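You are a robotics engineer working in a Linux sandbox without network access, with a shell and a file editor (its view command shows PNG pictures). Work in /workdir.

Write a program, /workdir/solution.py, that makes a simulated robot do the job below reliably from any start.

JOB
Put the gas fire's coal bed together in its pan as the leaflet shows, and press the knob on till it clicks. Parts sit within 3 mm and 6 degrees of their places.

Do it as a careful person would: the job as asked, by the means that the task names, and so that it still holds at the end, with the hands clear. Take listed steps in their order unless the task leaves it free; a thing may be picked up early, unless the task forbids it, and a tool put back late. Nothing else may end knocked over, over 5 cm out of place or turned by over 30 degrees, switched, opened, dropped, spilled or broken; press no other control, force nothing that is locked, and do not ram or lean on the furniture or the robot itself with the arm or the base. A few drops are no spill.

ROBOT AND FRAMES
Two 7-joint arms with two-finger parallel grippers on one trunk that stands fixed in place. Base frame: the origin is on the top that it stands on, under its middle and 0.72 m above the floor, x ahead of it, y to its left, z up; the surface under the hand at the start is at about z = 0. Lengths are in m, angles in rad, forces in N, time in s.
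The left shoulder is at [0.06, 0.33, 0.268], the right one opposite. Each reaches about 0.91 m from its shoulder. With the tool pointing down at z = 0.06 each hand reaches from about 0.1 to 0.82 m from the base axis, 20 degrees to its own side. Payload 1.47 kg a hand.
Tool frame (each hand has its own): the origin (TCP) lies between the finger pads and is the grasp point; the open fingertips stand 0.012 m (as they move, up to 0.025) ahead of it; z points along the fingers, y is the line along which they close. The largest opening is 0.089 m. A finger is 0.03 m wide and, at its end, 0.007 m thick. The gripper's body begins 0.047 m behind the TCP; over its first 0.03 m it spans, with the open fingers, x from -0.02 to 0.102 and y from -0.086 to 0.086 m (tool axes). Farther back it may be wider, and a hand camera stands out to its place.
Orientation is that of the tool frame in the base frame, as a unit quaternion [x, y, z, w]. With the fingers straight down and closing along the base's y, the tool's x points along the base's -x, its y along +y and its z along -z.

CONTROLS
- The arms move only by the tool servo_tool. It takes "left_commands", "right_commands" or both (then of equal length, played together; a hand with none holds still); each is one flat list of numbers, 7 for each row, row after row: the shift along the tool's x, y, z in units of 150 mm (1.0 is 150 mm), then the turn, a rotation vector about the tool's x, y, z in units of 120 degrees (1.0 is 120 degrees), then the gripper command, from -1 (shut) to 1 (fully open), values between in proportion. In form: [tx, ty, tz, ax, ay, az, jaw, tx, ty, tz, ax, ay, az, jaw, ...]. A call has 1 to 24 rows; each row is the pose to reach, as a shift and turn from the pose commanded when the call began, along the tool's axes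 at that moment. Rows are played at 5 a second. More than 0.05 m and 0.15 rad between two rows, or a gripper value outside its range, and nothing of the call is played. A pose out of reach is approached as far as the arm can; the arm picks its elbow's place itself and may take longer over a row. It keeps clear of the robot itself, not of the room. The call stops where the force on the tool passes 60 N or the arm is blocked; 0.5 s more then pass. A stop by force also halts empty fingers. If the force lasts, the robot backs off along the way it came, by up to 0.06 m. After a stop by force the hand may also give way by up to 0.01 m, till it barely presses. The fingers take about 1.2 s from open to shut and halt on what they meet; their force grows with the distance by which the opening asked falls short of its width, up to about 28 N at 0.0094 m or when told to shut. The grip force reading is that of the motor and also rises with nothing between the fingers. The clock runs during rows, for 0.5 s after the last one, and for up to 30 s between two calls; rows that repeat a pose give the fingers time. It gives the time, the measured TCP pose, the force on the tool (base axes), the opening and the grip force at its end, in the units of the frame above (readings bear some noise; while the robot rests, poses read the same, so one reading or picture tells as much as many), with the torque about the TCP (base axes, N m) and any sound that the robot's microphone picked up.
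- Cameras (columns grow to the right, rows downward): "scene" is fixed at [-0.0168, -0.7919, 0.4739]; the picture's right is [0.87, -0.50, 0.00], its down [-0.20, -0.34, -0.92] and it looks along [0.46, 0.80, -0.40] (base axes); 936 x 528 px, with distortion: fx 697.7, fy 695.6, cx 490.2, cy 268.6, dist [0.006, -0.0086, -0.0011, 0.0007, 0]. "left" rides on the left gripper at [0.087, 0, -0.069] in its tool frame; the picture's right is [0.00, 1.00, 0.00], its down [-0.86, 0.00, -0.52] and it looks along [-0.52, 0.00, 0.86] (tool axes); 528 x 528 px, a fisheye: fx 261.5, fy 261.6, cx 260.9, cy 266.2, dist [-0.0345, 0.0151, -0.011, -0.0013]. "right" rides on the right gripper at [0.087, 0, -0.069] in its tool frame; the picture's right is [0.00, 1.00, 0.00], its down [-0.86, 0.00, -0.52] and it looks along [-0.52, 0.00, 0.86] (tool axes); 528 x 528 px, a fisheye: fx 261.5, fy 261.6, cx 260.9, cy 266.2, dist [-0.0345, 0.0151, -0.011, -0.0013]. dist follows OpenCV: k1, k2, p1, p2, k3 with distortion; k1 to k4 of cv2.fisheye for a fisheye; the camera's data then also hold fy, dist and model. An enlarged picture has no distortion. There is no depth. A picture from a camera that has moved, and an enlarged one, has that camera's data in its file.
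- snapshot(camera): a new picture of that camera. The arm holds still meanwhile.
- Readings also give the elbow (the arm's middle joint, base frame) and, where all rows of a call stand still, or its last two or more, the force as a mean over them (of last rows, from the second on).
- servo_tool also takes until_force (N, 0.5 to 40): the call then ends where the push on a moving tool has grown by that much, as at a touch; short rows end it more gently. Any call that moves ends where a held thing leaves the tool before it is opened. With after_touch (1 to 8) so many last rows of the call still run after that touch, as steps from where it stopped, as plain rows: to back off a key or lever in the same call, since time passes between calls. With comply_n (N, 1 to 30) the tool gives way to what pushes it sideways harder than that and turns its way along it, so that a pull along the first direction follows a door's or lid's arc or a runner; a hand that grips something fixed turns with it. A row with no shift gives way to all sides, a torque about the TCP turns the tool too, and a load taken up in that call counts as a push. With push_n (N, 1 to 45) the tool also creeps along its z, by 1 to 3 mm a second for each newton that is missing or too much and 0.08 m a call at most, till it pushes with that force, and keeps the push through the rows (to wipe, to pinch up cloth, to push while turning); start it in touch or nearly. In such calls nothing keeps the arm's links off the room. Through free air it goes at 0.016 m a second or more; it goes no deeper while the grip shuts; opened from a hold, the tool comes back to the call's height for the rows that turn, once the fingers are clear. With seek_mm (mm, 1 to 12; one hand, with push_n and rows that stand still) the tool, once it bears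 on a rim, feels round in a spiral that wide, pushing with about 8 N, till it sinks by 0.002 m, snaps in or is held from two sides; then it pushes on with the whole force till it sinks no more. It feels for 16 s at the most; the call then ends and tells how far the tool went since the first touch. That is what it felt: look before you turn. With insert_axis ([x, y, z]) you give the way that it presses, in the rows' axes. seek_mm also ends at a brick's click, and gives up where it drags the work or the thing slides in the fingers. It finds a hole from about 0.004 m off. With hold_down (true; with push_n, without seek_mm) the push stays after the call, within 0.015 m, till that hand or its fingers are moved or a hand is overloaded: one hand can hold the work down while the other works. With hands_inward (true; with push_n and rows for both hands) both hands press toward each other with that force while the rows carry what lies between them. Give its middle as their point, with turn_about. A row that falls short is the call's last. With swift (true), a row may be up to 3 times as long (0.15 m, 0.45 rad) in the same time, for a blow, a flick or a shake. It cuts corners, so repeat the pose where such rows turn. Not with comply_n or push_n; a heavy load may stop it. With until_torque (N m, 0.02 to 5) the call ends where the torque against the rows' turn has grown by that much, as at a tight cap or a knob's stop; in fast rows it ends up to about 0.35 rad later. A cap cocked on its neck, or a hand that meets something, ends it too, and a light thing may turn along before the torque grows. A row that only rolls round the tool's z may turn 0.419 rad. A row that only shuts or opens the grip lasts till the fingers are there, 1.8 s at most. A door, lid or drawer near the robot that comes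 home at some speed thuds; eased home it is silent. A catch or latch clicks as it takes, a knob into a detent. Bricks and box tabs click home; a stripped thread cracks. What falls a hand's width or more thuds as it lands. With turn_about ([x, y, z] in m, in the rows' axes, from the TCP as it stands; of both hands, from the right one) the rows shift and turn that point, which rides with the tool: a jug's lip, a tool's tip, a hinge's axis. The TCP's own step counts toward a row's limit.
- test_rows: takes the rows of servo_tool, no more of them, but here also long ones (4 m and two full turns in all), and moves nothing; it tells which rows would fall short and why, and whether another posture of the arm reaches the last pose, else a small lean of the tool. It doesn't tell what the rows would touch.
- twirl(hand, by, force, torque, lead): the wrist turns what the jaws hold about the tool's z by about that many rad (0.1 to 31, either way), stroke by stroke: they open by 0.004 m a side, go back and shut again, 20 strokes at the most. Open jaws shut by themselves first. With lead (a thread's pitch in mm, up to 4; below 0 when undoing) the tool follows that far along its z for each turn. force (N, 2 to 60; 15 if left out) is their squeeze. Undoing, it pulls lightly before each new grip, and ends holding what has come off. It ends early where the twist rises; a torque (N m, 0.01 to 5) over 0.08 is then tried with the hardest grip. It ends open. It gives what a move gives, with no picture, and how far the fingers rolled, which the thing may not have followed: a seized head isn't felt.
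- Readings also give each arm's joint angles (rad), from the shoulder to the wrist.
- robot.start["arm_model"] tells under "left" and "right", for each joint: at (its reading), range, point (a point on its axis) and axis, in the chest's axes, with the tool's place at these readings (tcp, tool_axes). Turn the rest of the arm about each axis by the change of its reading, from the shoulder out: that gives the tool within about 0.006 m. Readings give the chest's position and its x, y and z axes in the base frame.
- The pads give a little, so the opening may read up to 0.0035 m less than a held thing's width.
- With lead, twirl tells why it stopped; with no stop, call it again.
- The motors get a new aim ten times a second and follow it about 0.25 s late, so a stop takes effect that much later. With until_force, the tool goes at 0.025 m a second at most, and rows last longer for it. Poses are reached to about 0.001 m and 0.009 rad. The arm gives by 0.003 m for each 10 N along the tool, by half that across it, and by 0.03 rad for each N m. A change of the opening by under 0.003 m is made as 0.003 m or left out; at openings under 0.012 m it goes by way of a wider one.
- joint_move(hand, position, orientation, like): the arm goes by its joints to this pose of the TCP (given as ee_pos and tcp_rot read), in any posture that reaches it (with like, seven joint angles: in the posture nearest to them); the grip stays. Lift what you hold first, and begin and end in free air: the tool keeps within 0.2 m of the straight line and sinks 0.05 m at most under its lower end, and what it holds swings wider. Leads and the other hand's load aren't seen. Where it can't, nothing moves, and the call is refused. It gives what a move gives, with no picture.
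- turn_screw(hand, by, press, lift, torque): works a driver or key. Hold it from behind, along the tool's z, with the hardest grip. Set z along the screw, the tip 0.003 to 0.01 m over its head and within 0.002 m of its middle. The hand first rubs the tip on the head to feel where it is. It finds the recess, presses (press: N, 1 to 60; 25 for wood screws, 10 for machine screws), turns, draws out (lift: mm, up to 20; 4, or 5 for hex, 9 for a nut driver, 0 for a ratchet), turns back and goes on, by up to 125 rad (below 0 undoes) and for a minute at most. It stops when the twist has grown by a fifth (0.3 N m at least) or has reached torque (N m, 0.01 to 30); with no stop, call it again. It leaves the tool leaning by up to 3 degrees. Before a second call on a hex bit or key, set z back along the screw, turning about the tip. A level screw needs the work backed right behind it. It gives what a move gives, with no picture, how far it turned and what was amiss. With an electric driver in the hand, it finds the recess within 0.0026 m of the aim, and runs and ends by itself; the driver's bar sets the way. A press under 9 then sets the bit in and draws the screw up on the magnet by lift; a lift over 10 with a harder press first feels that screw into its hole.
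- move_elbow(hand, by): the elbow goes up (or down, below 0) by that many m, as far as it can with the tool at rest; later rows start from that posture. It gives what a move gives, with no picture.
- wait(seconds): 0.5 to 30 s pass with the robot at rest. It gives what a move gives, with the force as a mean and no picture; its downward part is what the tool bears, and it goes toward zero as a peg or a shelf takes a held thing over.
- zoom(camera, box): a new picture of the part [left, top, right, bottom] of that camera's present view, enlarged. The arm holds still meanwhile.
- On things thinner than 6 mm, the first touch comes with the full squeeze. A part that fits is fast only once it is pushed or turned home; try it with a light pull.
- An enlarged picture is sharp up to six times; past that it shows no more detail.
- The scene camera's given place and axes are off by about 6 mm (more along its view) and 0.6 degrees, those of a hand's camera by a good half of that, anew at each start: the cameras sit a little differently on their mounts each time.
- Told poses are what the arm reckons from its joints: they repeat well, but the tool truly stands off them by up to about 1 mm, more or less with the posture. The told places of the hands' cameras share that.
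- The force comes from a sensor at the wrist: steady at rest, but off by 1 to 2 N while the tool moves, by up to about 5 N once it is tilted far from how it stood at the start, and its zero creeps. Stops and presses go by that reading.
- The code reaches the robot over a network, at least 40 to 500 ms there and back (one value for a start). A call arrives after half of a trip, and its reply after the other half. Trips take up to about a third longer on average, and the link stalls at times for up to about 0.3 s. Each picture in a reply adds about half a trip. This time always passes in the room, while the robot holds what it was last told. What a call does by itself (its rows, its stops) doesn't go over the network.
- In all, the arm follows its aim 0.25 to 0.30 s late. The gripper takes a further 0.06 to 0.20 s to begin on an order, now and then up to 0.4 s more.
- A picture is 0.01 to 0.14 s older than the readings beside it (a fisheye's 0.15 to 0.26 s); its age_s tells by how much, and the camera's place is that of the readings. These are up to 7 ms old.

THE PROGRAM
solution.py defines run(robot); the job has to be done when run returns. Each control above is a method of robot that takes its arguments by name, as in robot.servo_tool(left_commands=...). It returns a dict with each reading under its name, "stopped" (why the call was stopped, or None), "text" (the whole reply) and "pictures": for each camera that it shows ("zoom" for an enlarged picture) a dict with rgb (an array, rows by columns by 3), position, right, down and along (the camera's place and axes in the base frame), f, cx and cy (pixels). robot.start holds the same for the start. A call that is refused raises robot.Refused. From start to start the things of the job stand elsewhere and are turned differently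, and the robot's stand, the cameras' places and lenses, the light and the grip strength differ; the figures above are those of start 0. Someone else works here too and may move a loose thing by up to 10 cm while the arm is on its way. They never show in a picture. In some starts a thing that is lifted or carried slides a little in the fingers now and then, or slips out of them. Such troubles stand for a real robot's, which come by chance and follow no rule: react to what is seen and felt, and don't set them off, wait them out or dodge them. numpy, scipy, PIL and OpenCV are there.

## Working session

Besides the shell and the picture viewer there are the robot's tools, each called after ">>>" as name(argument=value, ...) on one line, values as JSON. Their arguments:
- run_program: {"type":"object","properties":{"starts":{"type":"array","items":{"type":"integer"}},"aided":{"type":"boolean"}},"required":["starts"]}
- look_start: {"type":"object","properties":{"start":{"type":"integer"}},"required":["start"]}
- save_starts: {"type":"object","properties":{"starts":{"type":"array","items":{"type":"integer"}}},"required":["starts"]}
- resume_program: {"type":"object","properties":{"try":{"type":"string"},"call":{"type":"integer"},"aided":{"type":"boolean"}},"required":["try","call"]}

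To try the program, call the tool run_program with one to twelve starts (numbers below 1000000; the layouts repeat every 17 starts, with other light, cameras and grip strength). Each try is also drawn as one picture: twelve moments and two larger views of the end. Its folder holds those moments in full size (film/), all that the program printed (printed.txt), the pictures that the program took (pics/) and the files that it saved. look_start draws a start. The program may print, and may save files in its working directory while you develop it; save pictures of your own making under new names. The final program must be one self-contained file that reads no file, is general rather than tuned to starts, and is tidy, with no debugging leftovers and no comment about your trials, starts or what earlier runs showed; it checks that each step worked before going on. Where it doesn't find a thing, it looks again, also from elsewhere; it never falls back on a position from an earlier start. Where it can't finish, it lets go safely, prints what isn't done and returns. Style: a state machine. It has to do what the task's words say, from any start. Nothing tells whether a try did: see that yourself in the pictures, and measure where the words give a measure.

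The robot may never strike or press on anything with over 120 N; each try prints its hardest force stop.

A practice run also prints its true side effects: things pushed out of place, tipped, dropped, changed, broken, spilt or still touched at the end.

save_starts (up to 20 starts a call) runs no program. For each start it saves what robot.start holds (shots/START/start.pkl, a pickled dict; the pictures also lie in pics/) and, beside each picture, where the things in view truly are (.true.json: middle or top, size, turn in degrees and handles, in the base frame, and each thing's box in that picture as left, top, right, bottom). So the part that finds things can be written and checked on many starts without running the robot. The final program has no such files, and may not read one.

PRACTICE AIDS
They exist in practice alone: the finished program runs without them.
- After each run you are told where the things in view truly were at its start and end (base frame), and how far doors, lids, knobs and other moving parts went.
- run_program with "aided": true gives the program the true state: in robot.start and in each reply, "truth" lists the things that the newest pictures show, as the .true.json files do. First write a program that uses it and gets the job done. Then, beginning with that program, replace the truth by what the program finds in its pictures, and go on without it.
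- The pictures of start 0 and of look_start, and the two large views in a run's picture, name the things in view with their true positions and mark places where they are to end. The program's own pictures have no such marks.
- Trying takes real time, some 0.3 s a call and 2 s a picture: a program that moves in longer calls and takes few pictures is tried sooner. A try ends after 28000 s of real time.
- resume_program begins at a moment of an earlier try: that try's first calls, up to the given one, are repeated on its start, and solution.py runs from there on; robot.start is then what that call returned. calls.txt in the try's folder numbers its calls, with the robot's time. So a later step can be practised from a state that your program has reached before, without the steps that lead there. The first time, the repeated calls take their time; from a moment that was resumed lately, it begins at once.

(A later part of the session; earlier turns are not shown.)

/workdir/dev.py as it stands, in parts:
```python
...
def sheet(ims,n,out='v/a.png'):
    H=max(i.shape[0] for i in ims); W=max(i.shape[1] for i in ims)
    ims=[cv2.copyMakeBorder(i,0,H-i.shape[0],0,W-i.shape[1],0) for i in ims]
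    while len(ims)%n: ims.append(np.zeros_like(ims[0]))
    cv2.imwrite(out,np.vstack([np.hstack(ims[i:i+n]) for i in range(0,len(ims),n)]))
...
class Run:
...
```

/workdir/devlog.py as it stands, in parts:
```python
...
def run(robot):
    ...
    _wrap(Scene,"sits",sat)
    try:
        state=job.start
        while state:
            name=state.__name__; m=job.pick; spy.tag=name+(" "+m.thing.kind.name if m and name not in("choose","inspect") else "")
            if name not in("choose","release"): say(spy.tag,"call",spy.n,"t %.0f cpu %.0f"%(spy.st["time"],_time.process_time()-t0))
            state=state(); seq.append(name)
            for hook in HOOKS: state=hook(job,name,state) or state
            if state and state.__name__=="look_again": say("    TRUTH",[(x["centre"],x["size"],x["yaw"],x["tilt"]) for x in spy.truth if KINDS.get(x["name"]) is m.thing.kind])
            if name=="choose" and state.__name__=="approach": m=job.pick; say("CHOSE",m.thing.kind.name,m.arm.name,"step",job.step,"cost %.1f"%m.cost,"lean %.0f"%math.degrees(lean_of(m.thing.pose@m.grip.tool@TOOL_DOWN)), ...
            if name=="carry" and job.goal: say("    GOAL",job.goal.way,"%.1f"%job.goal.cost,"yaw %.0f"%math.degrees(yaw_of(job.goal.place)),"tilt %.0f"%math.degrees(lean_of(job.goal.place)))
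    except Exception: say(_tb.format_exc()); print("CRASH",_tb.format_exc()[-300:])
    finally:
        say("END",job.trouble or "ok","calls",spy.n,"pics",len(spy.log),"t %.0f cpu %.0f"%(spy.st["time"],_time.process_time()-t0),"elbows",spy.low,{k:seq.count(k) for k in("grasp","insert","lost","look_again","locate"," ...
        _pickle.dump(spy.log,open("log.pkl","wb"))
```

```bash
cd /workdir && for s in 147 152 150; do echo == $s; grep -v test_rows runs/027_start$s/dev.txt | tail -22 | cut -c1-200; done
```

```text
== 147
CHOSE side cheek right step 3 cost 8.7 lean 29 width 0.014 open 0.034
approach side cheek call 540 t 757 cpu 300
    recheck True err [-0.2  0.4 -1.1] tilt 90/90 dyaw -0
grasp side cheek call 545 t 765 cpu 300
    recheck True err [-1.7 -0.  -1.1] tilt 90/90 dyaw -0
lift side cheek call 550 t 772 cpu 300
    held 0.78 slid [-0.7 -0.3 -0.7] [-0.1  2.3  0.2] err [ 1.1  0.3 -0.8] tilt 88/90 dyaw -0
carry side cheek call 553 t 775 cpu 300
    DROP side cheek row 7 of 25 at [ 234. -120.  297.] call 555
      HEARD thud call 556
      travel failed right [ 0.28  0.84  0.36  0.24  0.23 -0.8 ] [ 0.48  0.85  0.12 -0.74 -0.71 -0.8 ] call 558
    not held 0.0
    GOAL seat 4.9 yaw -88 tilt 0
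lost side cheek call 560 t 783 cpu 302
    TRUTH [([0.263, -0.014, -0.002], [0.014, 0.104, 0.1], -105.0, 90), ([0.391, 0.275, 0.059], [0.014, 0.104, 0.1], -88.0, 0)]
look_again side cheek call 562 t 786 cpu 302
    guesses side cheek 3 [(0.78, [262, -14, -4], 90), (0.77, [262, -14, -4], 89), (0.77, [262, -14, -4], 90)]
    closer side cheek 0.69 at [263. -14.  -3.] lean 90 err [-0.3  0.5 -1. ] tilt 90/90 dyaw -111 call 595
    HUNT side cheek side cheek 0.69 at [263. -14.  -3.] lean 90 err [-0.3  0.5 -1. ] tilt 90/90 dyaw -111
finish side cheek call 595 t 857 cpu 366
report side cheek call 599 t 871 cpu 366
END there is no way to take the side cheek to its place calls 599 pics 107 t 871 cpu 366 elbows {'left': (0.4329, 183), 'right': (0.396, 113)} {'grasp': 5, 'insert': 6, 'lost': 2, 'look_again': 2}
== 152
    GOAL seat 1.0 yaw -97 tilt 0
lost side cheek call 237 t 456 cpu 85
    TRUTH [([0.406, 0.378, 0.059], [0.014, 0.104, 0.1], -97.0, 0), ([0.25, 0.043, -0.002], [0.014, 0.104, 0.1], -82.0, 90)]
look_again side cheek call 239 t 459 cpu 85
    guesses side cheek 3 [(0.8, [248, 44, -5], 88), (0.77, [248, 44, -4], 89), (0.59, [258, 39, 23], 92)]
    closer side cheek 0.73 at [249.  44.  -4.] lean 90 err [-1.4  1.  -2. ] tilt 90/90 dyaw -133 call 272
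    HUNT side cheek side cheek 0.73 at [249.  44.  -4.] lean 90 err [-1.4  1.  -2. ] tilt 90/90 dyaw -133
inspect call 272 t 534 cpu 143
    pan True 0.78 err [-1.9 -0.1 -2.1] tilt 0/0 dyaw 0
    pan True 0.83 err [-2.  -0.1 -2.1] tilt 0/0 dyaw 0
    sits True burner plaque 0.97 [ 0.2  0.1 -0. ] 0.0 deg err [-2.1  0.3 -1.8] tilt 0/0 dyaw 0
    pan True 0.79 err [-2.2 -0.1 -1.8] tilt 0/0 dyaw 0
      holes 10.5 lean 0 views 1
      holes 0.0 lean 90 views 1
      holes 0.0 lean 180 views 1
      holes 0.0 lean 90 views 1
    sits True coal support 0.79 [ 0.5 -0.3 -0.3] 0.0 deg err [-2.  -0.5 -1.8] tilt 0/0 dyaw 0
    pan True 0.81 err [-2.2 -1.1 -1.9] tilt 0/0 dyaw 0
    sits True side cheek 0.83 [-0.   0.5  0.4] 0.3 deg err [-0.8 -0.9 -1.1] tilt 0/0 dyaw -0
finish side cheek call 292 t 562 cpu 145
report side cheek call 294 t 567 cpu 145
END there is no way to take the side cheek to its place calls 294 pics 62 t 567 cpu 145 elbows {'left': (0.433, 64), 'right': (0.465, 43)} {'grasp': 4, 'insert': 3, 'lost': 1, 'look_again': 1}
== 150
      STOPPED call 494 stopped in row 7 (left hand): the arm was blocked (hand on something outside); the commanded pose is
      travel failed left [ 0.57  0.81  0.15 -0.05 -0.    1.65] [0.57 0.94 0.15 0.   0.   1.67] call 494
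    closer side cheek 0.15 at [412. 789.  36.] lean 91 err [-25.2 636.8 -30.7] tilt 91/0 dyaw 83 call 498
    closer side cheek 0.27 at [520. 110.  44.] lean 34 err [ 83.  -42.1 -22.7] tilt 34/0 dyaw 84 call 519
    guesses side cheek 5 [(0.61, [539, 3, 63], 9), (0.58, [474, -135, 92], 60), (0.57, [464, -149, 69], 61)]
    closer side cheek 0.31 at [538. -57.  70.] lean 9 err [ 100.8 -209.2    3.4] tilt 9/0 dyaw -95 call 560
    closer side cheek 0.27 at [ 471. -139.   96.] lean 58 err [ 13.9 153.5  89.7] tilt 58/90 dyaw 77 call 580
    closer side cheek 0.25 at [ 466. -151.   78.] lean 57 err [  8.6 142.4  71.6] tilt 57/90 dyaw 75 call 600
    guesses side cheek 5 [(0.52, [388, -860, 53], 94), (0.48, [310, -801, 122], 92)]
    closer side cheek 0.16 at [ 389. -857.   91.] lean 92 err [ -68.1 -564.2   84.9] tilt 92/90 dyaw 137 call 645
    closer side cheek 0.14 at [ 313. -806.   42.] lean 90 err [-144.3 -512.6   35.7] tilt 90/90 dyaw -73 call 665
    guesses side cheek 3 [(0.38, [397, -317, 133], 84), (0.52, [261, -859, 41], 100)]
    closer side cheek 0.29 at [ 395. -305.  164.] lean 85 err [-62.3 -12.3 158.1] tilt 85/90 dyaw 156 call 699
    closer side cheek 0.12 at [ 266. -835.  156.] lean 96 err [-190.6 -542.2  149.5] tilt 96/90 dyaw -26 call 720
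    guesses side cheek 3 [(0.54, [356, -197, 86], 88), (0.56, [393, 805, 111], 34), (0.45, [396, 826, 82], 35)]
    closer side cheek 0.26 at [ 360. -198.  115.] lean 89 err [-96.7  95.3 108.8] tilt 89/90 dyaw -23 call 754
    closer side cheek 0.12 at [462. 801. 111.] lean 36 err [ 24.8 649.4  43.6] tilt 36/0 dyaw -6 call 775
    closer side cheek 0.12 at [499. 827.  85.] lean 36 err [ 62.3 674.6  18.3] tilt 36/0 dyaw 175 call 795
    HUNT side cheek None 
finish side cheek call 795 t 1729 cpu 1078
report side cheek call 797 t 1736 cpu 1078
END the side cheek was not found again calls 797 pics 177 t 1736 cpu 1078 elbows {'left': (0.435, 181), 'right': (0.42, 676)} {'grasp': 5, 'insert': 3, 'lost': 2, 'look_again': 2}
```

```bash
cd /workdir && cat > body2.py <<'E'
def go(job):
    return job.choose
E
python mkresume.py 027_start152 292 body2.py
```

```text
(no output)
```

>>> resume_program(try="027_start152", call=292, aided=true)

```text
start 152: the program ran to its end; ended at 1123 s after 334 calls; force stops 0; side effects: none; picture: runs/032_start152/film.png
truly, at the start (base frame, m): burner pan middle [0.38, 0.289, 0.02], turned -97.0 degrees; burner plaque middle [0.28, 0.535, 0.004], turned -4.0 degrees; coal support middle [0.304, 0.664, 0.016], turned 35.0 degrees; moulded coal middle [0.497, 0.058, 0.013], turned -83.0 degrees; moulded coal middle [0.501, -0.008, 0.013], turned 2.0 degrees; moulded coal middle [0.506, -0.098, 0.013], turned 81.0 degrees; side cheek middle [0.209, -0.028, 0.049], turned -120.0 degrees; side cheek middle [0.179, -0.08, 0.049], turned -120.0 degrees; brass fret middle [0.379, -0.07, 0.036], turned -90.0 degrees; valve knob middle [0.217, 0.306, 0.002], turned -140.0 degrees; fret stand middle [0.379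, -0.07, 0.002], turned -90.0 degrees; gas fire leaflet middle [0.624, 0.332, 0.124], turned -90.0 degrees; cheek rack middle [0.194, -0.054, 0.002], turned -120.0 degrees; short pine tree middle [0.472, 0.871, 0.067], turned -90.0 degrees; verandah post middle [0.397, 0.886, 0.07], turned -90.0 degrees
truly, at the end (base frame, m): burner pan middle [0.38, 0.289, 0.02], turned -97.0 degrees; burner plaque middle [0.359, 0.261, 0.028], turned -97.0 degrees; coal support middle [0.417, 0.254, 0.04], turned -97.0 degrees; moulded coal middle [0.417, 0.253, 0.079], turned -95.0 degrees; moulded coal middle [0.424, 0.317, 0.079], turned -96.0 degrees; moulded coal middle [0.409, 0.189, 0.079], turned -98.0 degrees; side cheek middle [0.406, 0.378, 0.059], turned -97.0 degrees; side cheek middle [0.378, 0.136, 0.059], turned -97.0 degrees; brass fret middle [0.311, 0.267, 0.046], turned -97.0 degrees; valve knob middle [0.352, 0.441, 0.046], turned 6.0 degrees; cedar slat middle [0.323, -0.584, 0.068], turned -90.0 degrees; cedar slat middle [0.368, -0.584, 0.068], turned -90.0 degrees; cedar slat middle [0.413, -0.584, 0.068], turned -90.0 degrees; cedar slat middle [0.458, -0.584, 0.068], turned -90.0 degrees; slat rack middle [0.413, -0.584, 0.005], turned -90.0 degrees; cedar slat middle [0.503, -0.584, 0.068], turned -90.0 degrees
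The coal bed is laid and the knob has clicked on.
```

```bash
cd /workdir && grep -v test_rows runs/032_start152/dev.txt | head -50 | cut -c1-200; python mkresume.py 027_start147 595 body2.py
```

```text
_restore call 0 t 562 cpu 0
CHOSE side cheek left step None cost 1.0 lean 0 width 0.000 open 0.000
approach side cheek call 1 t 562 cpu 3
    recheck True err [-1.1  1.1 -2. ] tilt 90/90 dyaw 90
shove side cheek call 6 t 575 cpu 3
locate side cheek call 11 t 588 cpu 3
    closer side cheek 0.71 at [156. 118.  -4.] lean 90 err [-0.8  1.3 -2. ] tilt 90/90 dyaw 133 call 34
CHOSE side cheek left step 3 cost 0.5 lean 0 width 0.069 open 0.089
approach side cheek call 35 t 630 cpu 14
    recheck True err [-1.3  1.4 -2. ] tilt 90/90 dyaw -148
grasp side cheek call 39 t 642 cpu 14
    recheck True err [-1.4  1.3 -2. ] tilt 90/90 dyaw -168
lift side cheek call 44 t 651 cpu 15
    held 0.89 slid [-0.5  0.3 -0.8] [ 0.5 -0.6  0.5] err [-1.5  0.7 -1.7] tilt 89/90 dyaw -9
carry side cheek call 47 t 655 cpu 15
    GOAL hand 41.5 yaw 7 tilt 45
hand_over side cheek call 50 t 665 cpu 16
    held 0.94 slid [-0.7  0.4 -1.1] [0.4 0.3 0.4] err [-0.4 -1.4 -1.5] tilt 45/45 dyaw -0
    held 0.94 slid [-0.7  0.5 -1.2] [0.4 0.3 0.4] err [-0.4 -1.3 -1.5] tilt 45/45 dyaw -0
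    recheck True err [-0.7  0.4  0.3] tilt 45/45 dyaw -0
    recheck True err [-0.3  0.   0.1] tilt 45/45 dyaw 0
    held 0.93 slid [-1.4 -0.4  1.8] [ 0.  -0.  -0.1] err [-1.2  0.9 -0.6] tilt 45/45 dyaw -0
carry side cheek call 72 t 704 cpu 18
    GOAL seat 0.3 yaw -0 tilt 0
align side cheek call 74 t 708 cpu 18
    held 0.96 slid [-0.8 -0.   1.3] [ 0.1 -0.2 -0. ] err [-1.1 -0.6 -1.1] tilt 0/0 dyaw 0
    pan True 0.81 err [-1.6 -0.1 -1.8] tilt 0/0 dyaw 0
    held 0.94 slid [-0.4  0.1  1.5] [ 0.2 -0.1 -0.1] err [-0.8  0.  -0.7] tilt 0/1 dyaw 0
    pan True 0.80 err [-1.5  0.1 -1.9] tilt 0/0 dyaw 0
insert side cheek call 80 t 714 cpu 18
    -> release miss 0
check side cheek call 84 t 722 cpu 18
    pan True 0.80 err [-1.3 -0.2 -1.4] tilt 0/0 dyaw 0
    sits True side cheek 0.85 [-0.   0.4  0.1] 0.2 deg err [-0.8 -0.3 -1. ] tilt 0/0 dyaw 0
CHOSE brass fret left step 4 cost 1.4 lean 12 width 0.010 open 0.030
approach brass fret call 92 t 735 cpu 19
    recheck True err [-1.   1.1 -2.3] tilt 0/0 dyaw 0
grasp brass fret call 97 t 747 cpu 19
    recheck True err [-1.5  0.6 -2.3] tilt 0/0 dyaw 0
lift brass fret call 102 t 756 cpu 20
    held 0.93 slid [0.8 0.2 1. ] [ 0.2 -1.3 -0.2] err [-0.9  1.1 -2. ] tilt 1/0 dyaw 0
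carry brass fret call 105 t 759 cpu 20
    GOAL seat 0.7 yaw 0 tilt 0
align brass fret call 107 t 765 cpu 21
    held 0.84 slid [0.6 0.3 0. ] [ 0.  -0.8  0.1] err [-1.   1.3 -1.8] tilt 0/1 dyaw 0
    pan True 0.85 err [-1.1  1.1 -1.4] tilt 0/0 dyaw 0
    held 0.89 slid [ 0.7  0.4 -0.5] [ 0.  -0.6  0.1] err [-0.6  0.6 -1.1] tilt 0/1 dyaw 0
    pan True 0.87 err [-0.9  0.9 -1.5] tilt 0/0 dyaw 0
insert brass fret call 113 t 772 cpu 21
    -> release miss 0
```

>>> resume_program(try="027_start147", call=595, aided=true)

```text
start 147: the program ran to its end; ended at 1514 s after 427 calls; force stops 0; side effects: none; picture: runs/033_start147/film.png
truly, at the start (base frame, m): burner pan middle [0.38, 0.182, 0.02], turned -87.0 degrees; burner plaque middle [0.297, 0.425, 0.004], turned -6.0 degrees; coal support middle [0.256, 0.527, 0.016], turned 1.0 degrees; moulded coal middle [0.48, -0.079, 0.012], turned -98.0 degrees; moulded coal middle [0.421, -0.147, 0.012], turned -10.0 degrees; moulded coal middle [0.505, -0.243, 0.012], turned 38.0 degrees; side cheek middle [0.089, -0.1, 0.049], turned -87.0 degrees; side cheek middle [0.092, -0.16, 0.049], turned -87.0 degrees; brass fret middle [0.346, -0.146, 0.035], turned -96.0 degrees; valve knob middle [0.235, 0.245, 0.002], turned 179.0 degrees; fret stand middle [0.346, -0.146, 0.002], turned -96.0 degrees; gas fire leaflet middle [0.619, 0.167, 0.124], turned -95.0 degrees
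truly, at the end (base frame, m): burner pan middle [0.38, 0.182, 0.02], turned -87.0 degrees; burner plaque middle [0.364, 0.151, 0.028], turned -87.0 degrees; coal support middle [0.423, 0.155, 0.04], turned -88.0 degrees; moulded coal middle [0.421, 0.219, 0.078], turned -90.0 degrees; moulded coal middle [0.423, 0.155, 0.078], turned -86.0 degrees; moulded coal middle [0.425, 0.091, 0.078], turned -88.0 degrees; side cheek middle [0.404, 0.031, 0.059], turned -87.0 degrees; side cheek middle [0.391, 0.275, 0.059], turned -88.0 degrees; brass fret middle [0.315, 0.149, 0.045], turned -87.0 degrees; valve knob middle [0.328, 0.328, 0.046], turned -15.0 degrees; cedar slat middle [0.211, -0.675, 0.068], turned -96.0 degrees; cedar slat middle [0.256, -0.68, 0.068], turned -96.0 degrees; cedar slat middle [0.301, -0.685, 0.068], turned -96.0 degrees; cedar slat middle [0.346, -0.69, 0.068], turned -96.0 degrees; cedar slat middle [0.39, -0.695, 0.068], turned -96.0 degrees; slat rack middle [0.301, -0.685, 0.005], turned -96.0 degrees
The coal bed is laid and the knob has clicked on.
```

```bash
cd /workdir && grep -n "^lost\|^look_again\|DROP\|TRUTH" runs/027_start150/dev.txt | cut -c1-220; grep -v test_rows runs/033_start147/dev.txt | head -24 | cut -c1-200
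```

```text
59:    DROP coal support row 7 of 18 at [395. 345. 112.] call 193
63:lost coal support call 198 t 443 cpu 88
64:    TRUTH [([0.398, 0.343, 0.024], [0.2, 0.05, 0.05], -44.0, 0)]
65:look_again coal support call 200 t 448 cpu 88
128:    DROP side cheek row 8 of 18 at [ 370. -339.  165.] call 322
132:lost side cheek call 327 t 674 cpu 103
133:    TRUTH [([0.437, 0.152, 0.067], [0.014, 0.104, 0.1], -87.0, 0), ([0.457, -0.293, 0.006], [0.014, 0.104, 0.1], 17.0, 90)]
134:look_again side cheek call 329 t 678 cpu 103
_restore call 0 t 857 cpu 0
    guesses side cheek 3 [(0.77, [261, -13, -5], 83), (0.77, [261, -14, -6], 92), (0.77, [261, -14, -4], 94)]
    closer side cheek 0.62 at [262. -14.  -3.] lean 90 err [-1.1 -0.1 -1. ] tilt 90/90 dyaw -152 call 37
    HUNT side cheek side cheek 0.62 at [262. -14.  -3.] lean 90 err [-1.1 -0.1 -1. ] tilt 90/90 dyaw -160
CHOSE side cheek right step None cost 0.4 lean 15 width 0.000 open 0.000
approach side cheek call 41 t 950 cpu 169
    recheck True err [-0.3  0.9 -1. ] tilt 90/90 dyaw -155
shove side cheek call 46 t 958 cpu 170
locate side cheek call 50 t 968 cpu 170
    closer side cheek 0.29 at [212.  37.  -3.] lean 90 err [-3.1  3.  -1. ] tilt 90/90 dyaw -167 call 70
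    TRUTH [([0.215, 0.034, -0.002], [0.014, 0.104, 0.1], -122.0, 90), ([0.391, 0.275, 0.059], [0.014, 0.104, 0.1], -88.0, 0)]
look_again side cheek call 70 t 994 cpu 172
    guesses side cheek 3 [(0.8, [215, 34, -5], 91), (0.8, [215, 34, -5], 91), (0.79, [215, 34, -6], 91)]
    closer side cheek 0.67 at [215.  34.  -3.] lean 90 err [-0.  0. -1.] tilt 90/90 dyaw 11 call 107
    HUNT side cheek side cheek 0.67 at [215.  34.  -3.] lean 90 err [-0.  0. -1.] tilt 90/90 dyaw 11
      joint_move right 116 None
CHOSE side cheek left step 3 cost 1.7 lean 0 width 0.069 open 0.089
approach side cheek call 117 t 1088 cpu 239
    recheck True err [-1.2 -1.5 -1. ] tilt 90/90 dyaw 157
grasp side cheek call 122 t 1095 cpu 240
    recheck True err [-1.1 -1.8 -1. ] tilt 90/90 dyaw 161
lift side cheek call 127 t 1103 cpu 240
    held 0.89 slid [ 1.5 -0.3  1. ] [ 0.1 -0.4  0.3] err [-1.3 -0.6 -0.7] tilt 90/90 dyaw 158
carry side cheek call 130 t 1106 cpu 240
```

```bash
cd /workdir && cat > body3.py <<'E'
def go(job):
    job.scene.active=job.arms[1]
    return job.look_again
E
python mkresume.py 027_start150 329 body3.py
```

```text
(no output)
```

>>> resume_program(try="027_start150", call=329, aided=true)

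```text
start 150: the program ran to its end; ended at 678 s after 0 calls; force stops 0; side effects: none; picture: runs/034_start150/film.png
truly, at the start (base frame, m): burner pan middle [0.426, 0.06, 0.028], turned -87.0 degrees; burner plaque middle [0.305, 0.298, 0.012], turned -10.0 degrees; coal support middle [0.278, 0.416, 0.024], turned -21.0 degrees; moulded coal middle [0.523, -0.199, 0.02], turned -96.0 degrees; moulded coal middle [0.469, -0.266, 0.02], turned -24.0 degrees; moulded coal middle [0.566, -0.329, 0.02], turned 48.0 degrees; side cheek middle [0.259, -0.352, 0.057], turned -101.0 degrees; side cheek middle [0.248, -0.411, 0.057], turned -101.0 degrees; brass fret middle [0.387, -0.271, 0.044], turned -95.0 degrees; valve knob middle [0.229, 0.164, 0.01], turned 153.0 degrees; fret stand middle [0.387, -0.271, 0.01], turned -95.0 degrees; gas fire leaflet middle [0.646, 0.042, 0.132], turned -94.0 degrees; cheek rack middle [0.253, -0.381, 0.01], turned -101.0 degrees
truly, at the end (base frame, m): burner pan middle [0.426, 0.06, 0.028], turned -87.0 degrees; burner plaque middle [0.41, 0.029, 0.036], turned -87.0 degrees; coal support middle [0.47, 0.033, 0.048], turned -87.0 degrees; moulded coal middle [0.523, -0.199, 0.02], turned -96.0 degrees; moulded coal middle [0.531, -0.267, 0.02], turned -42.0 degrees; moulded coal middle [0.566, -0.329, 0.02], turned 48.0 degrees; side cheek middle [0.437, 0.152, 0.067], turned -87.0 degrees; side cheek middle [0.457, -0.293, 0.006], turned 17.0 degrees; brass fret middle [0.372, -0.269, 0.044], turned -97.0 degrees; valve knob middle [0.229, 0.164, 0.01], turned 153.0 degrees; fret stand middle [0.376, -0.27, 0.01], turned -97.0 degrees; cheek rack middle [0.253, -0.381, 0.01], turned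 -101.0 degrees; verandah post middle [0.452, 0.658, 0.078], turned -94.0 degrees; fretwork beam middle [0.392, 0.732, 0.029], turned -94.0 degrees; verandah post middle [0.457, 0.727, 0.078], turned -94.0 degrees; short pine tree middle [0.526, 0.637, 0.075], turned -94.0 degrees
CRASH ["yaw"],x["tilt"]) for x in spy.truth if KINDS.get(x["name"]) is m.thing.kind])
                                                                                                                                                         ^^^^^^^
AttributeError: 'NoneType' object has no attribute 'thing'
```

```bash
cd /workdir && sed -i 's/if state and state.__name__=="look_again":/if m and state and state.__name__=="look_again":/' devlog.py && python mkresume.py 027_start150 329 body3.py
```

```text
(no output)
```

>>> resume_program(try="027_start150", call=329, aided=true)

```text
start 150: the program ran to its end; ended at 1902 s after 562 calls; force stops 0; side effects: none; picture: runs/035_start150/film.png
truly, at the start (base frame, m): burner pan middle [0.426, 0.06, 0.028], turned -87.0 degrees; burner plaque middle [0.305, 0.298, 0.012], turned -10.0 degrees; coal support middle [0.278, 0.416, 0.024], turned -21.0 degrees; moulded coal middle [0.523, -0.199, 0.02], turned -96.0 degrees; moulded coal middle [0.469, -0.266, 0.02], turned -24.0 degrees; moulded coal middle [0.566, -0.329, 0.02], turned 48.0 degrees; side cheek middle [0.259, -0.352, 0.057], turned -101.0 degrees; side cheek middle [0.248, -0.411, 0.057], turned -101.0 degrees; brass fret middle [0.387, -0.271, 0.044], turned -95.0 degrees; valve knob middle [0.229, 0.164, 0.01], turned 153.0 degrees; fret stand middle [0.387, -0.271, 0.01], turned -95.0 degrees; gas fire leaflet middle [0.646, 0.042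, 0.132], turned -94.0 degrees; cheek rack middle [0.253, -0.381, 0.01], turned -101.0 degrees
truly, at the end (base frame, m): burner pan middle [0.426, 0.06, 0.028], turned -87.0 degrees; burner plaque middle [0.41, 0.029, 0.036], turned -87.0 degrees; coal support middle [0.47, 0.033, 0.048], turned -87.0 degrees; moulded coal middle [0.523, -0.199, 0.02], turned -96.0 degrees; moulded coal middle [0.531, -0.267, 0.02], turned -42.0 degrees; moulded coal middle [0.566, -0.329, 0.02], turned 48.0 degrees; side cheek middle [0.437, 0.152, 0.067], turned -87.0 degrees; side cheek middle [0.457, -0.293, 0.006], turned 17.0 degrees; brass fret middle [0.372, -0.269, 0.044], turned -97.0 degrees; valve knob middle [0.229, 0.164, 0.01], turned 153.0 degrees; cedar slat middle [0.274, -0.803, 0.076], turned -94.0 degrees; cedar slat middle [0.319, -0.807, 0.076], turned -94.0 degrees; verandah post middle [0.452, 0.658, 0.078], turned -94.0 degrees; cedar slat middle [0.364, -0.81, 0.076], turned -94.0 degrees; cheek rack middle [0.253, -0.381, 0.01], turned -101.0 degrees; cedar slat middle [0.409, -0.813, 0.076], turned -94.0 degrees
Not finished: the side cheek was not found again. Not in place: side cheek, brass fret, moulded coal, moulded coal, moulded coal, valve knob. The knob has not clicked on.
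```

```bash
cd /workdir && grep -v test_rows runs/035_start150/dev.txt | head -30 | cut -c1-200; ls runs/035_start150/pics | head -20; cat plan_dev.py
```

```text
_restore call 0 t 678 cpu 0
look_again side cheek call 0 t 678 cpu 0
    guesses brass fret 3 [(0.53, [369, -266, 37], 0), (0.36, [376, -207, 36], 0), (0.3, [376, -237, 41], 0)]
    closer brass fret 0.59 at [ 368. -268.   43.] lean 0 err [-4.1  1.  -1.4] tilt 0/9 dyaw 0 call 34
    guesses side cheek 3 [(0.5, [430, -312, 41], 83), (0.41, [435, -306, 38], 90), (0.38, [342, -284, 62], 4)]
    closer side cheek 0.22 at [ 432. -313.   40.] lean 83 err [-25.4 -20.4  34.3] tilt 83/90 dyaw -60 call 54
    closer side cheek 0.22 at [ 431. -289.   38.] lean 90 err [-26.4   3.7  31.7] tilt 90/90 dyaw -118 call 75
    closer side cheek 0.23 at [ 340. -295.   56.] lean 0 err [-116.8   -1.8   49.9] tilt 0/90 dyaw 157 call 96
    guesses side cheek 3 [(0.45, [457, -296, 2], 88), (0.26, [455, -328, 43], 1), (0.47, [261, -831, 83], 5)]
    closer side cheek 0.43 at [ 457. -292.    5.] lean 90 err [ 0.   0.7 -1.1] tilt 90/90 dyaw 24 call 130
    closer side cheek 0.28 at [ 448. -330.   40.] lean 8 err [ -8.7 -37.4  33.7] tilt 8/90 dyaw 66 call 150
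      travel failed right [ 0.51 -1.17  0.23 -0.03 -0.    1.33] [ 0.52 -1.32  0.23  0.    0.    1.32] call 153
    closer side cheek 0.10 at [ 261. -834.   91.] lean 4 err [-196.1 -541.4   84.8] tilt 4/90 dyaw -37 call 181
      joint_move right 184 None
    guesses side cheek 3 [(0.48, [433, -150, 85], 83), (0.48, [529, -201, 66], 85), (0.45, [437, -152, 73], 73)]
    closer side cheek 0.28 at [ 434. -153.   80.] lean 83 err [-23.2 140.3  74.2] tilt 83/90 dyaw 100 call 216
    closer side cheek 0.25 at [ 472. -187.   74.] lean 91 err [ 15.4 106.1  68.3] tilt 91/90 dyaw 148 call 236
    closer side cheek 0.28 at [ 440. -150.   74.] lean 73 err [-17.1 143.3  67.8] tilt 73/90 dyaw -64 call 256
    guesses side cheek 5 [(0.61, [566, 576, 42], 6), (0.57, [475, -134, 94], 60), (0.61, [706, 565, 30], 9)]
    closer side cheek 0.26 at [571. 578.  51.] lean 6 err [134.4 426.  -16.5] tilt 6/0 dyaw 173 call 298
    closer side cheek 0.24 at [ 461. -140.   96.] lean 58 err [  4.4 153.1  89.6] tilt 58/90 dyaw 82 call 319
    closer side cheek 0.22 at [552. 574.  -1.] lean 7 err [114.5 422.  -67.9] tilt 7/0 dyaw -6 call 340
    guesses side cheek 5 [(0.52, [389, -859, 55], 94), (0.42, [393, -847, 71], 3)]
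    closer side cheek 0.14 at [ 389. -860.   50.] lean 90 err [ -68.5 -567.4   43.8] tilt 90/90 dyaw 138 call 384
    closer side cheek 0.15 at [ 395. -845.   74.] lean 3 err [ -61.5 -552.2   67.6] tilt 3/90 dyaw -39 call 404
    guesses side cheek 3 [(0.32, [282, -322, 71], 33), (0.27, [251, -345, 32], 39), (0.52, [261, -861, 39], 100)]
    closer side cheek 0.19 at [ 313. -330.   72.] lean 34 err [-144.   -36.9   66.4] tilt 34/90 dyaw 62 call 438
    closer side cheek 0.21 at [ 288. -365.   37.] lean 40 err [-169.1  -72.1   31.5] tilt 40/90 dyaw -135 call 460
    closer side cheek 0.12 at [ 257. -829.  221.] lean 97 err [-200.  -536.2  214.7] tilt 97/90 dyaw -20 call 481
    guesses side cheek 3 [(0.59, [358, -200, 84], 7), (0.58, [357, -197, 86], 90), (0.54, [280, -237, 110], 36)]
379_right.json
379_right.png
383_right.json
383_right.png
387_right.json
387_right.png
392_right.json
392_right.png
397_right.json
397_right.png
401_right.json
401_right.png
405_right.json
405_right.png
410_right.json
410_right.png
415_right.json
415_right.png
419_right.json
419_right.png
from dev import *
for f in sorted(glob.glob('/workdir/src/[e-h]_*.py')): exec(compile(open(f).read(),f,'exec'))
START=pickle.load(open(sorted(glob.glob('shots/*/start.pkl'))[0],'rb'))
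NAMES={k.name:k for k in (PAN,RACK,STAND,PLAQUE,SUPPORT,CHEEK,FRET,COAL,KNOB,LEAFLET)}
class FakeRobot:
    Refused=ValueError
    def __init__(s,st={}): s.start=dict(START); s.start.update(st)
    def test_rows(s,**k): return {"text":"ok"}
def job_of(l):
    job=Job(FakeRobot(l['st'])); sc=job.scene; cur=None
    for name,T,seated,moving in l['things']:
        t=Thing(NAMES[name],T); sc.things.append(t)
        if seated: sc.seated.append(t)
        if moving: cur=t
        if name=='burner pan': sc.pan=t
    sc.table=l['table']; sc.ground=l['ground']; sc.on_table=l.get('on_table') or sc.on_table+[t.middle[:2] for t in sc.things]
    for a in job.arms:
        a.mount=l['mounts'][a.name]
        if 'gripped' in l: a.gripped,a.slide=l['gripped'][a.name]
    return job,sc,cur
def layout(i):
    job=Job(FakeRobot()); sc=job.scene
    for t in pickle.load(open('layouts.pkl','rb'))[i]:
        if t['name'] in KINDS: sc.things.append(Thing(KINDS[t['name']],from_truth(t)))
    sc.pan=sc.of_kind(PAN)[0]; sc.table=sc.pan.pose[2,3]; sc.on_table+=[t.middle[:2] for t in sc.things]
    for a in job.arms: a.aim=a.parked
    return job,sc
def lean_deg(T): return round(math.degrees(lean_of(T@TOOL_DOWN)))
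```

```bash
cd /workdir && cat dev.py; ls runs/035_start150/pics | wc -l; ls runs/035_start150/pics | sed -n 20,60p | tr '\n' ' '
```

```text
import pickle,glob,sys
for f in sorted(glob.glob('/workdir/src/[a-d]_*.py')): exec(compile(open(f).read(),f,'exec'))
np.set_printoptions(precision=3,suppress=True,linewidth=170)
def tool_of(st,h): return pose(st[h+'_ee_pos'],Rotation.from_quat(st[h+'_tcp_rot']).as_rotvec())
def overlay(s,x,sc=1.0,reach=0.002):
    s.measure(x,reach)
    im=cv2.resize(s.view.rgb[...,::-1],None,fx=sc,fy=sc,interpolation=cv2.INTER_CUBIC)
    return draw(im,s,x,sc)
def draw(im,s,x,sc=1.0):
    if len(s.edges):
        gap,tr=s.match(x,0.6*MM)
        for u,t in zip(s.uv,tr):
            cv2.circle(im,(int((u[0]+.5)*sc*16-8),int((u[1]+.5)*sc*16-8)),14,(0,255,0) if t>0.4 else (255,0,255),-1,cv2.LINE_AA,4)
    return im
def sheet(ims,n,out='v/a.png'):
    H=max(i.shape[0] for i in ims); W=max(i.shape[1] for i in ims)
    ims=[cv2.copyMakeBorder(i,0,H-i.shape[0],0,W-i.shape[1],0) for i in ims]
    while len(ims)%n: ims.append(np.zeros_like(ims[0]))
    cv2.imwrite(out,np.vstack([np.hstack(ims[i:i+n]) for i in range(0,len(ims),n)]))
def rectify(view,rel,xs,ys,res,plane=lambda X,Y:np.stack([X,Y,0*X],-1),grid=10):
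    X,Y=np.meshgrid(np.arange(xs[0],xs[1],res),np.arange(ys[1],ys[0],-res))
    uv=view.project(apply(rel,plane(X,Y)*MM))
    im=view.sample(uv,view.rgb)[...,::-1].copy()
    for x in np.arange(math.ceil(xs[0]/grid)*grid,xs[1],grid):
        c=int(round((x-xs[0])/res)); cv2.putText(im,f'{x:g}',(c-8,10),0,0.35,(0,255,255))
        for y in np.arange(math.ceil(ys[0]/grid)*grid,ys[1],grid):
            cv2.drawMarker(im,(c,int(round((ys[1]-y)/res))),(0,255,255),0,5)
    for y in np.arange(math.ceil(ys[0]/grid)*grid,ys[1],grid): cv2.putText(im,f'{y:g}',(0,int((ys[1]-y)/res)+4),0,0.35,(0,255,255))
    return im
KINDS={k.name:k for k in (PAN,RACK,STAND,PLAQUE,SUPPORT,CHEEK,FRET,COAL,KNOB)}; KINDS["gas fire leaflet"]=LEAFLET
def from_truth(t):
    k=KINDS[t["name"]]; T=flat(t["centre"][0],t["centre"][1],t["foot_top_z"][0],math.radians(t["yaw"]))
    return T@pose((0.03,0,0)) if k is PAN else T
class FakeArm:
    def __init__(s,name): s.name=name; s.mount=np.eye(4); s.grey=0
class Run:
    def __init__(s,d):
        s.d=d if d.startswith('runs') else glob.glob('runs/'+d)[0]; s.log=pickle.load(open(s.d+'/log.pkl','rb')); s.arms={h:FakeArm(h) for h in('left','right')}
        fs=[f for f in sorted(glob.glob(s.d+'/pics/*.png'),key=lambda f:int(f.split('/')[-1].split('_')[0])) if not f.split('/')[-1].startswith('000')]
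        if len(fs)!=len(s.log): print('count mismatch',s.d,len(fs),len(s.log))
        for l,f in zip(s.log,fs): l['file']=f
    def view(s,l):
        if isinstance(l,int): l=s.log[l]
        pic=dict(l['pic']); pic['rgb']=cv2.imread(l['file'])[...,::-1].copy(); h=l['cam']
        v=View(pic) if h=='scene' else View(pic,s.arms[h],tool_of(l['st'],h),l['st'][h+'_grip_width'])
        v.l=l; return v
    def views(s,tag): return [s.view(l) for l in s.log if l['tag'].startswith(tag)]
def truths(v,kind=None): return [Thing(KINDS[t['name']],from_truth(t)) for t in v.l['truth'] if t['name'] in KINDS and (kind is None or KINDS[t['name']] is kind)]
def mounted(d):
    R=Run(d); M=pickle.load(open('mounts.pkl','rb'))
    for h,a in R.arms.items(): a.mount=M.get((R.d,h),np.eye(4)); a.pan=M.get((R.d,h,'pan'))
    return R
def show(v,things,others=(),sc=2,crop=None,size=600):
    ss=[Sighting(v,t.kind.shape,lambda x,t=t:inv(v.camera)@t.pose,screens_for(v,t,[o for o in list(others)+list(things) if o is not t])) for t in things]
    for s in ss: s.measure(0,0.002)
    uv=np.vstack([s.uv for s in ss if len(s.edges)]); c=(uv.min(0)+uv.max(0))/2; h=np.ptp(uv,axis=0).max()/2+12; sc=size/2/h
    im=cv2.resize(v.rgb[...,::-1],None,fx=sc,fy=sc,interpolation=cv2.INTER_CUBIC); im=(255*(im/255.)**0.7).astype(np.uint8)
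    for s in ss: draw(im,s,0,sc)
    return cv2.getRectSubPix(im,(size,size),tuple((c*sc).astype(float)))
def levelled(d):
    R=mounted(d); R.table=[t for x in R.log[:4] for t in x['truth'] if t['name']=='burner pan'][0]['foot_top_z'][0]
    for h,a in R.arms.items():
        if a.pan is None: continue
        a.mount=shifted(a.mount,np.array([0,-0.52,0.86])*(a.pan[2,3]-R.table)); a.pan=a.pan.copy(); a.pan[2,3]=R.table
    return R
def crop(v,shape,rel,c,h,size=500):
    s=Sighting(v,shape,lambda x:rel); s.measure(0,0.002); sc=size/2/h
    im=cv2.resize(v.rgb[...,::-1],None,fx=sc,fy=sc,interpolation=cv2.INTER_CUBIC); im=(255*(im/255.)**0.55).astype(np.uint8); draw(im,s,0,sc)
    return cv2.getRectSubPix(im,(size,size),(c[0]*sc,c[1]*sc))
260
419_right.png 423_right.json 423_right.png 427_right.json 427_right.png 431_right.json 431_right.png 435_right.json 435_right.png 440_right.json 440_right.png 444_right.json 444_right.png 448_right.json 448_right.png 453_right.json 453_right.png 457_right.json 457_right.png 462_right.json 462_right.png 466_right.json 466_right.png 470_right.json 470_right.png 475_right.json 475_right.png 480_right.json 480_right.png 484_right.json 484_right.png 489_right.json 489_right.png 493_right.json 493_right.png 497_right.json 497_right.png 502_right.json 502_right.png 506_right.json 506_right.png 
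```

```bash
cd /workdir && cat > t43.py <<'E'
from plan_dev import *
R=Run('035_start150')
ls=[l for l in R.log if l['n']<=14]+[l for l in R.log if 108<l['n']<=130]
print([l['n'] for l in ls])
ims=[]
for l in ls:
    im=cv2.imread(l['file']); ims.append((255*(im/255.)**0.7).astype(np.uint8))
sheet(ims,4)
E
python t43.py
```

```text
[4, 8, 12, 109, 113, 117, 121, 125, 130]
```

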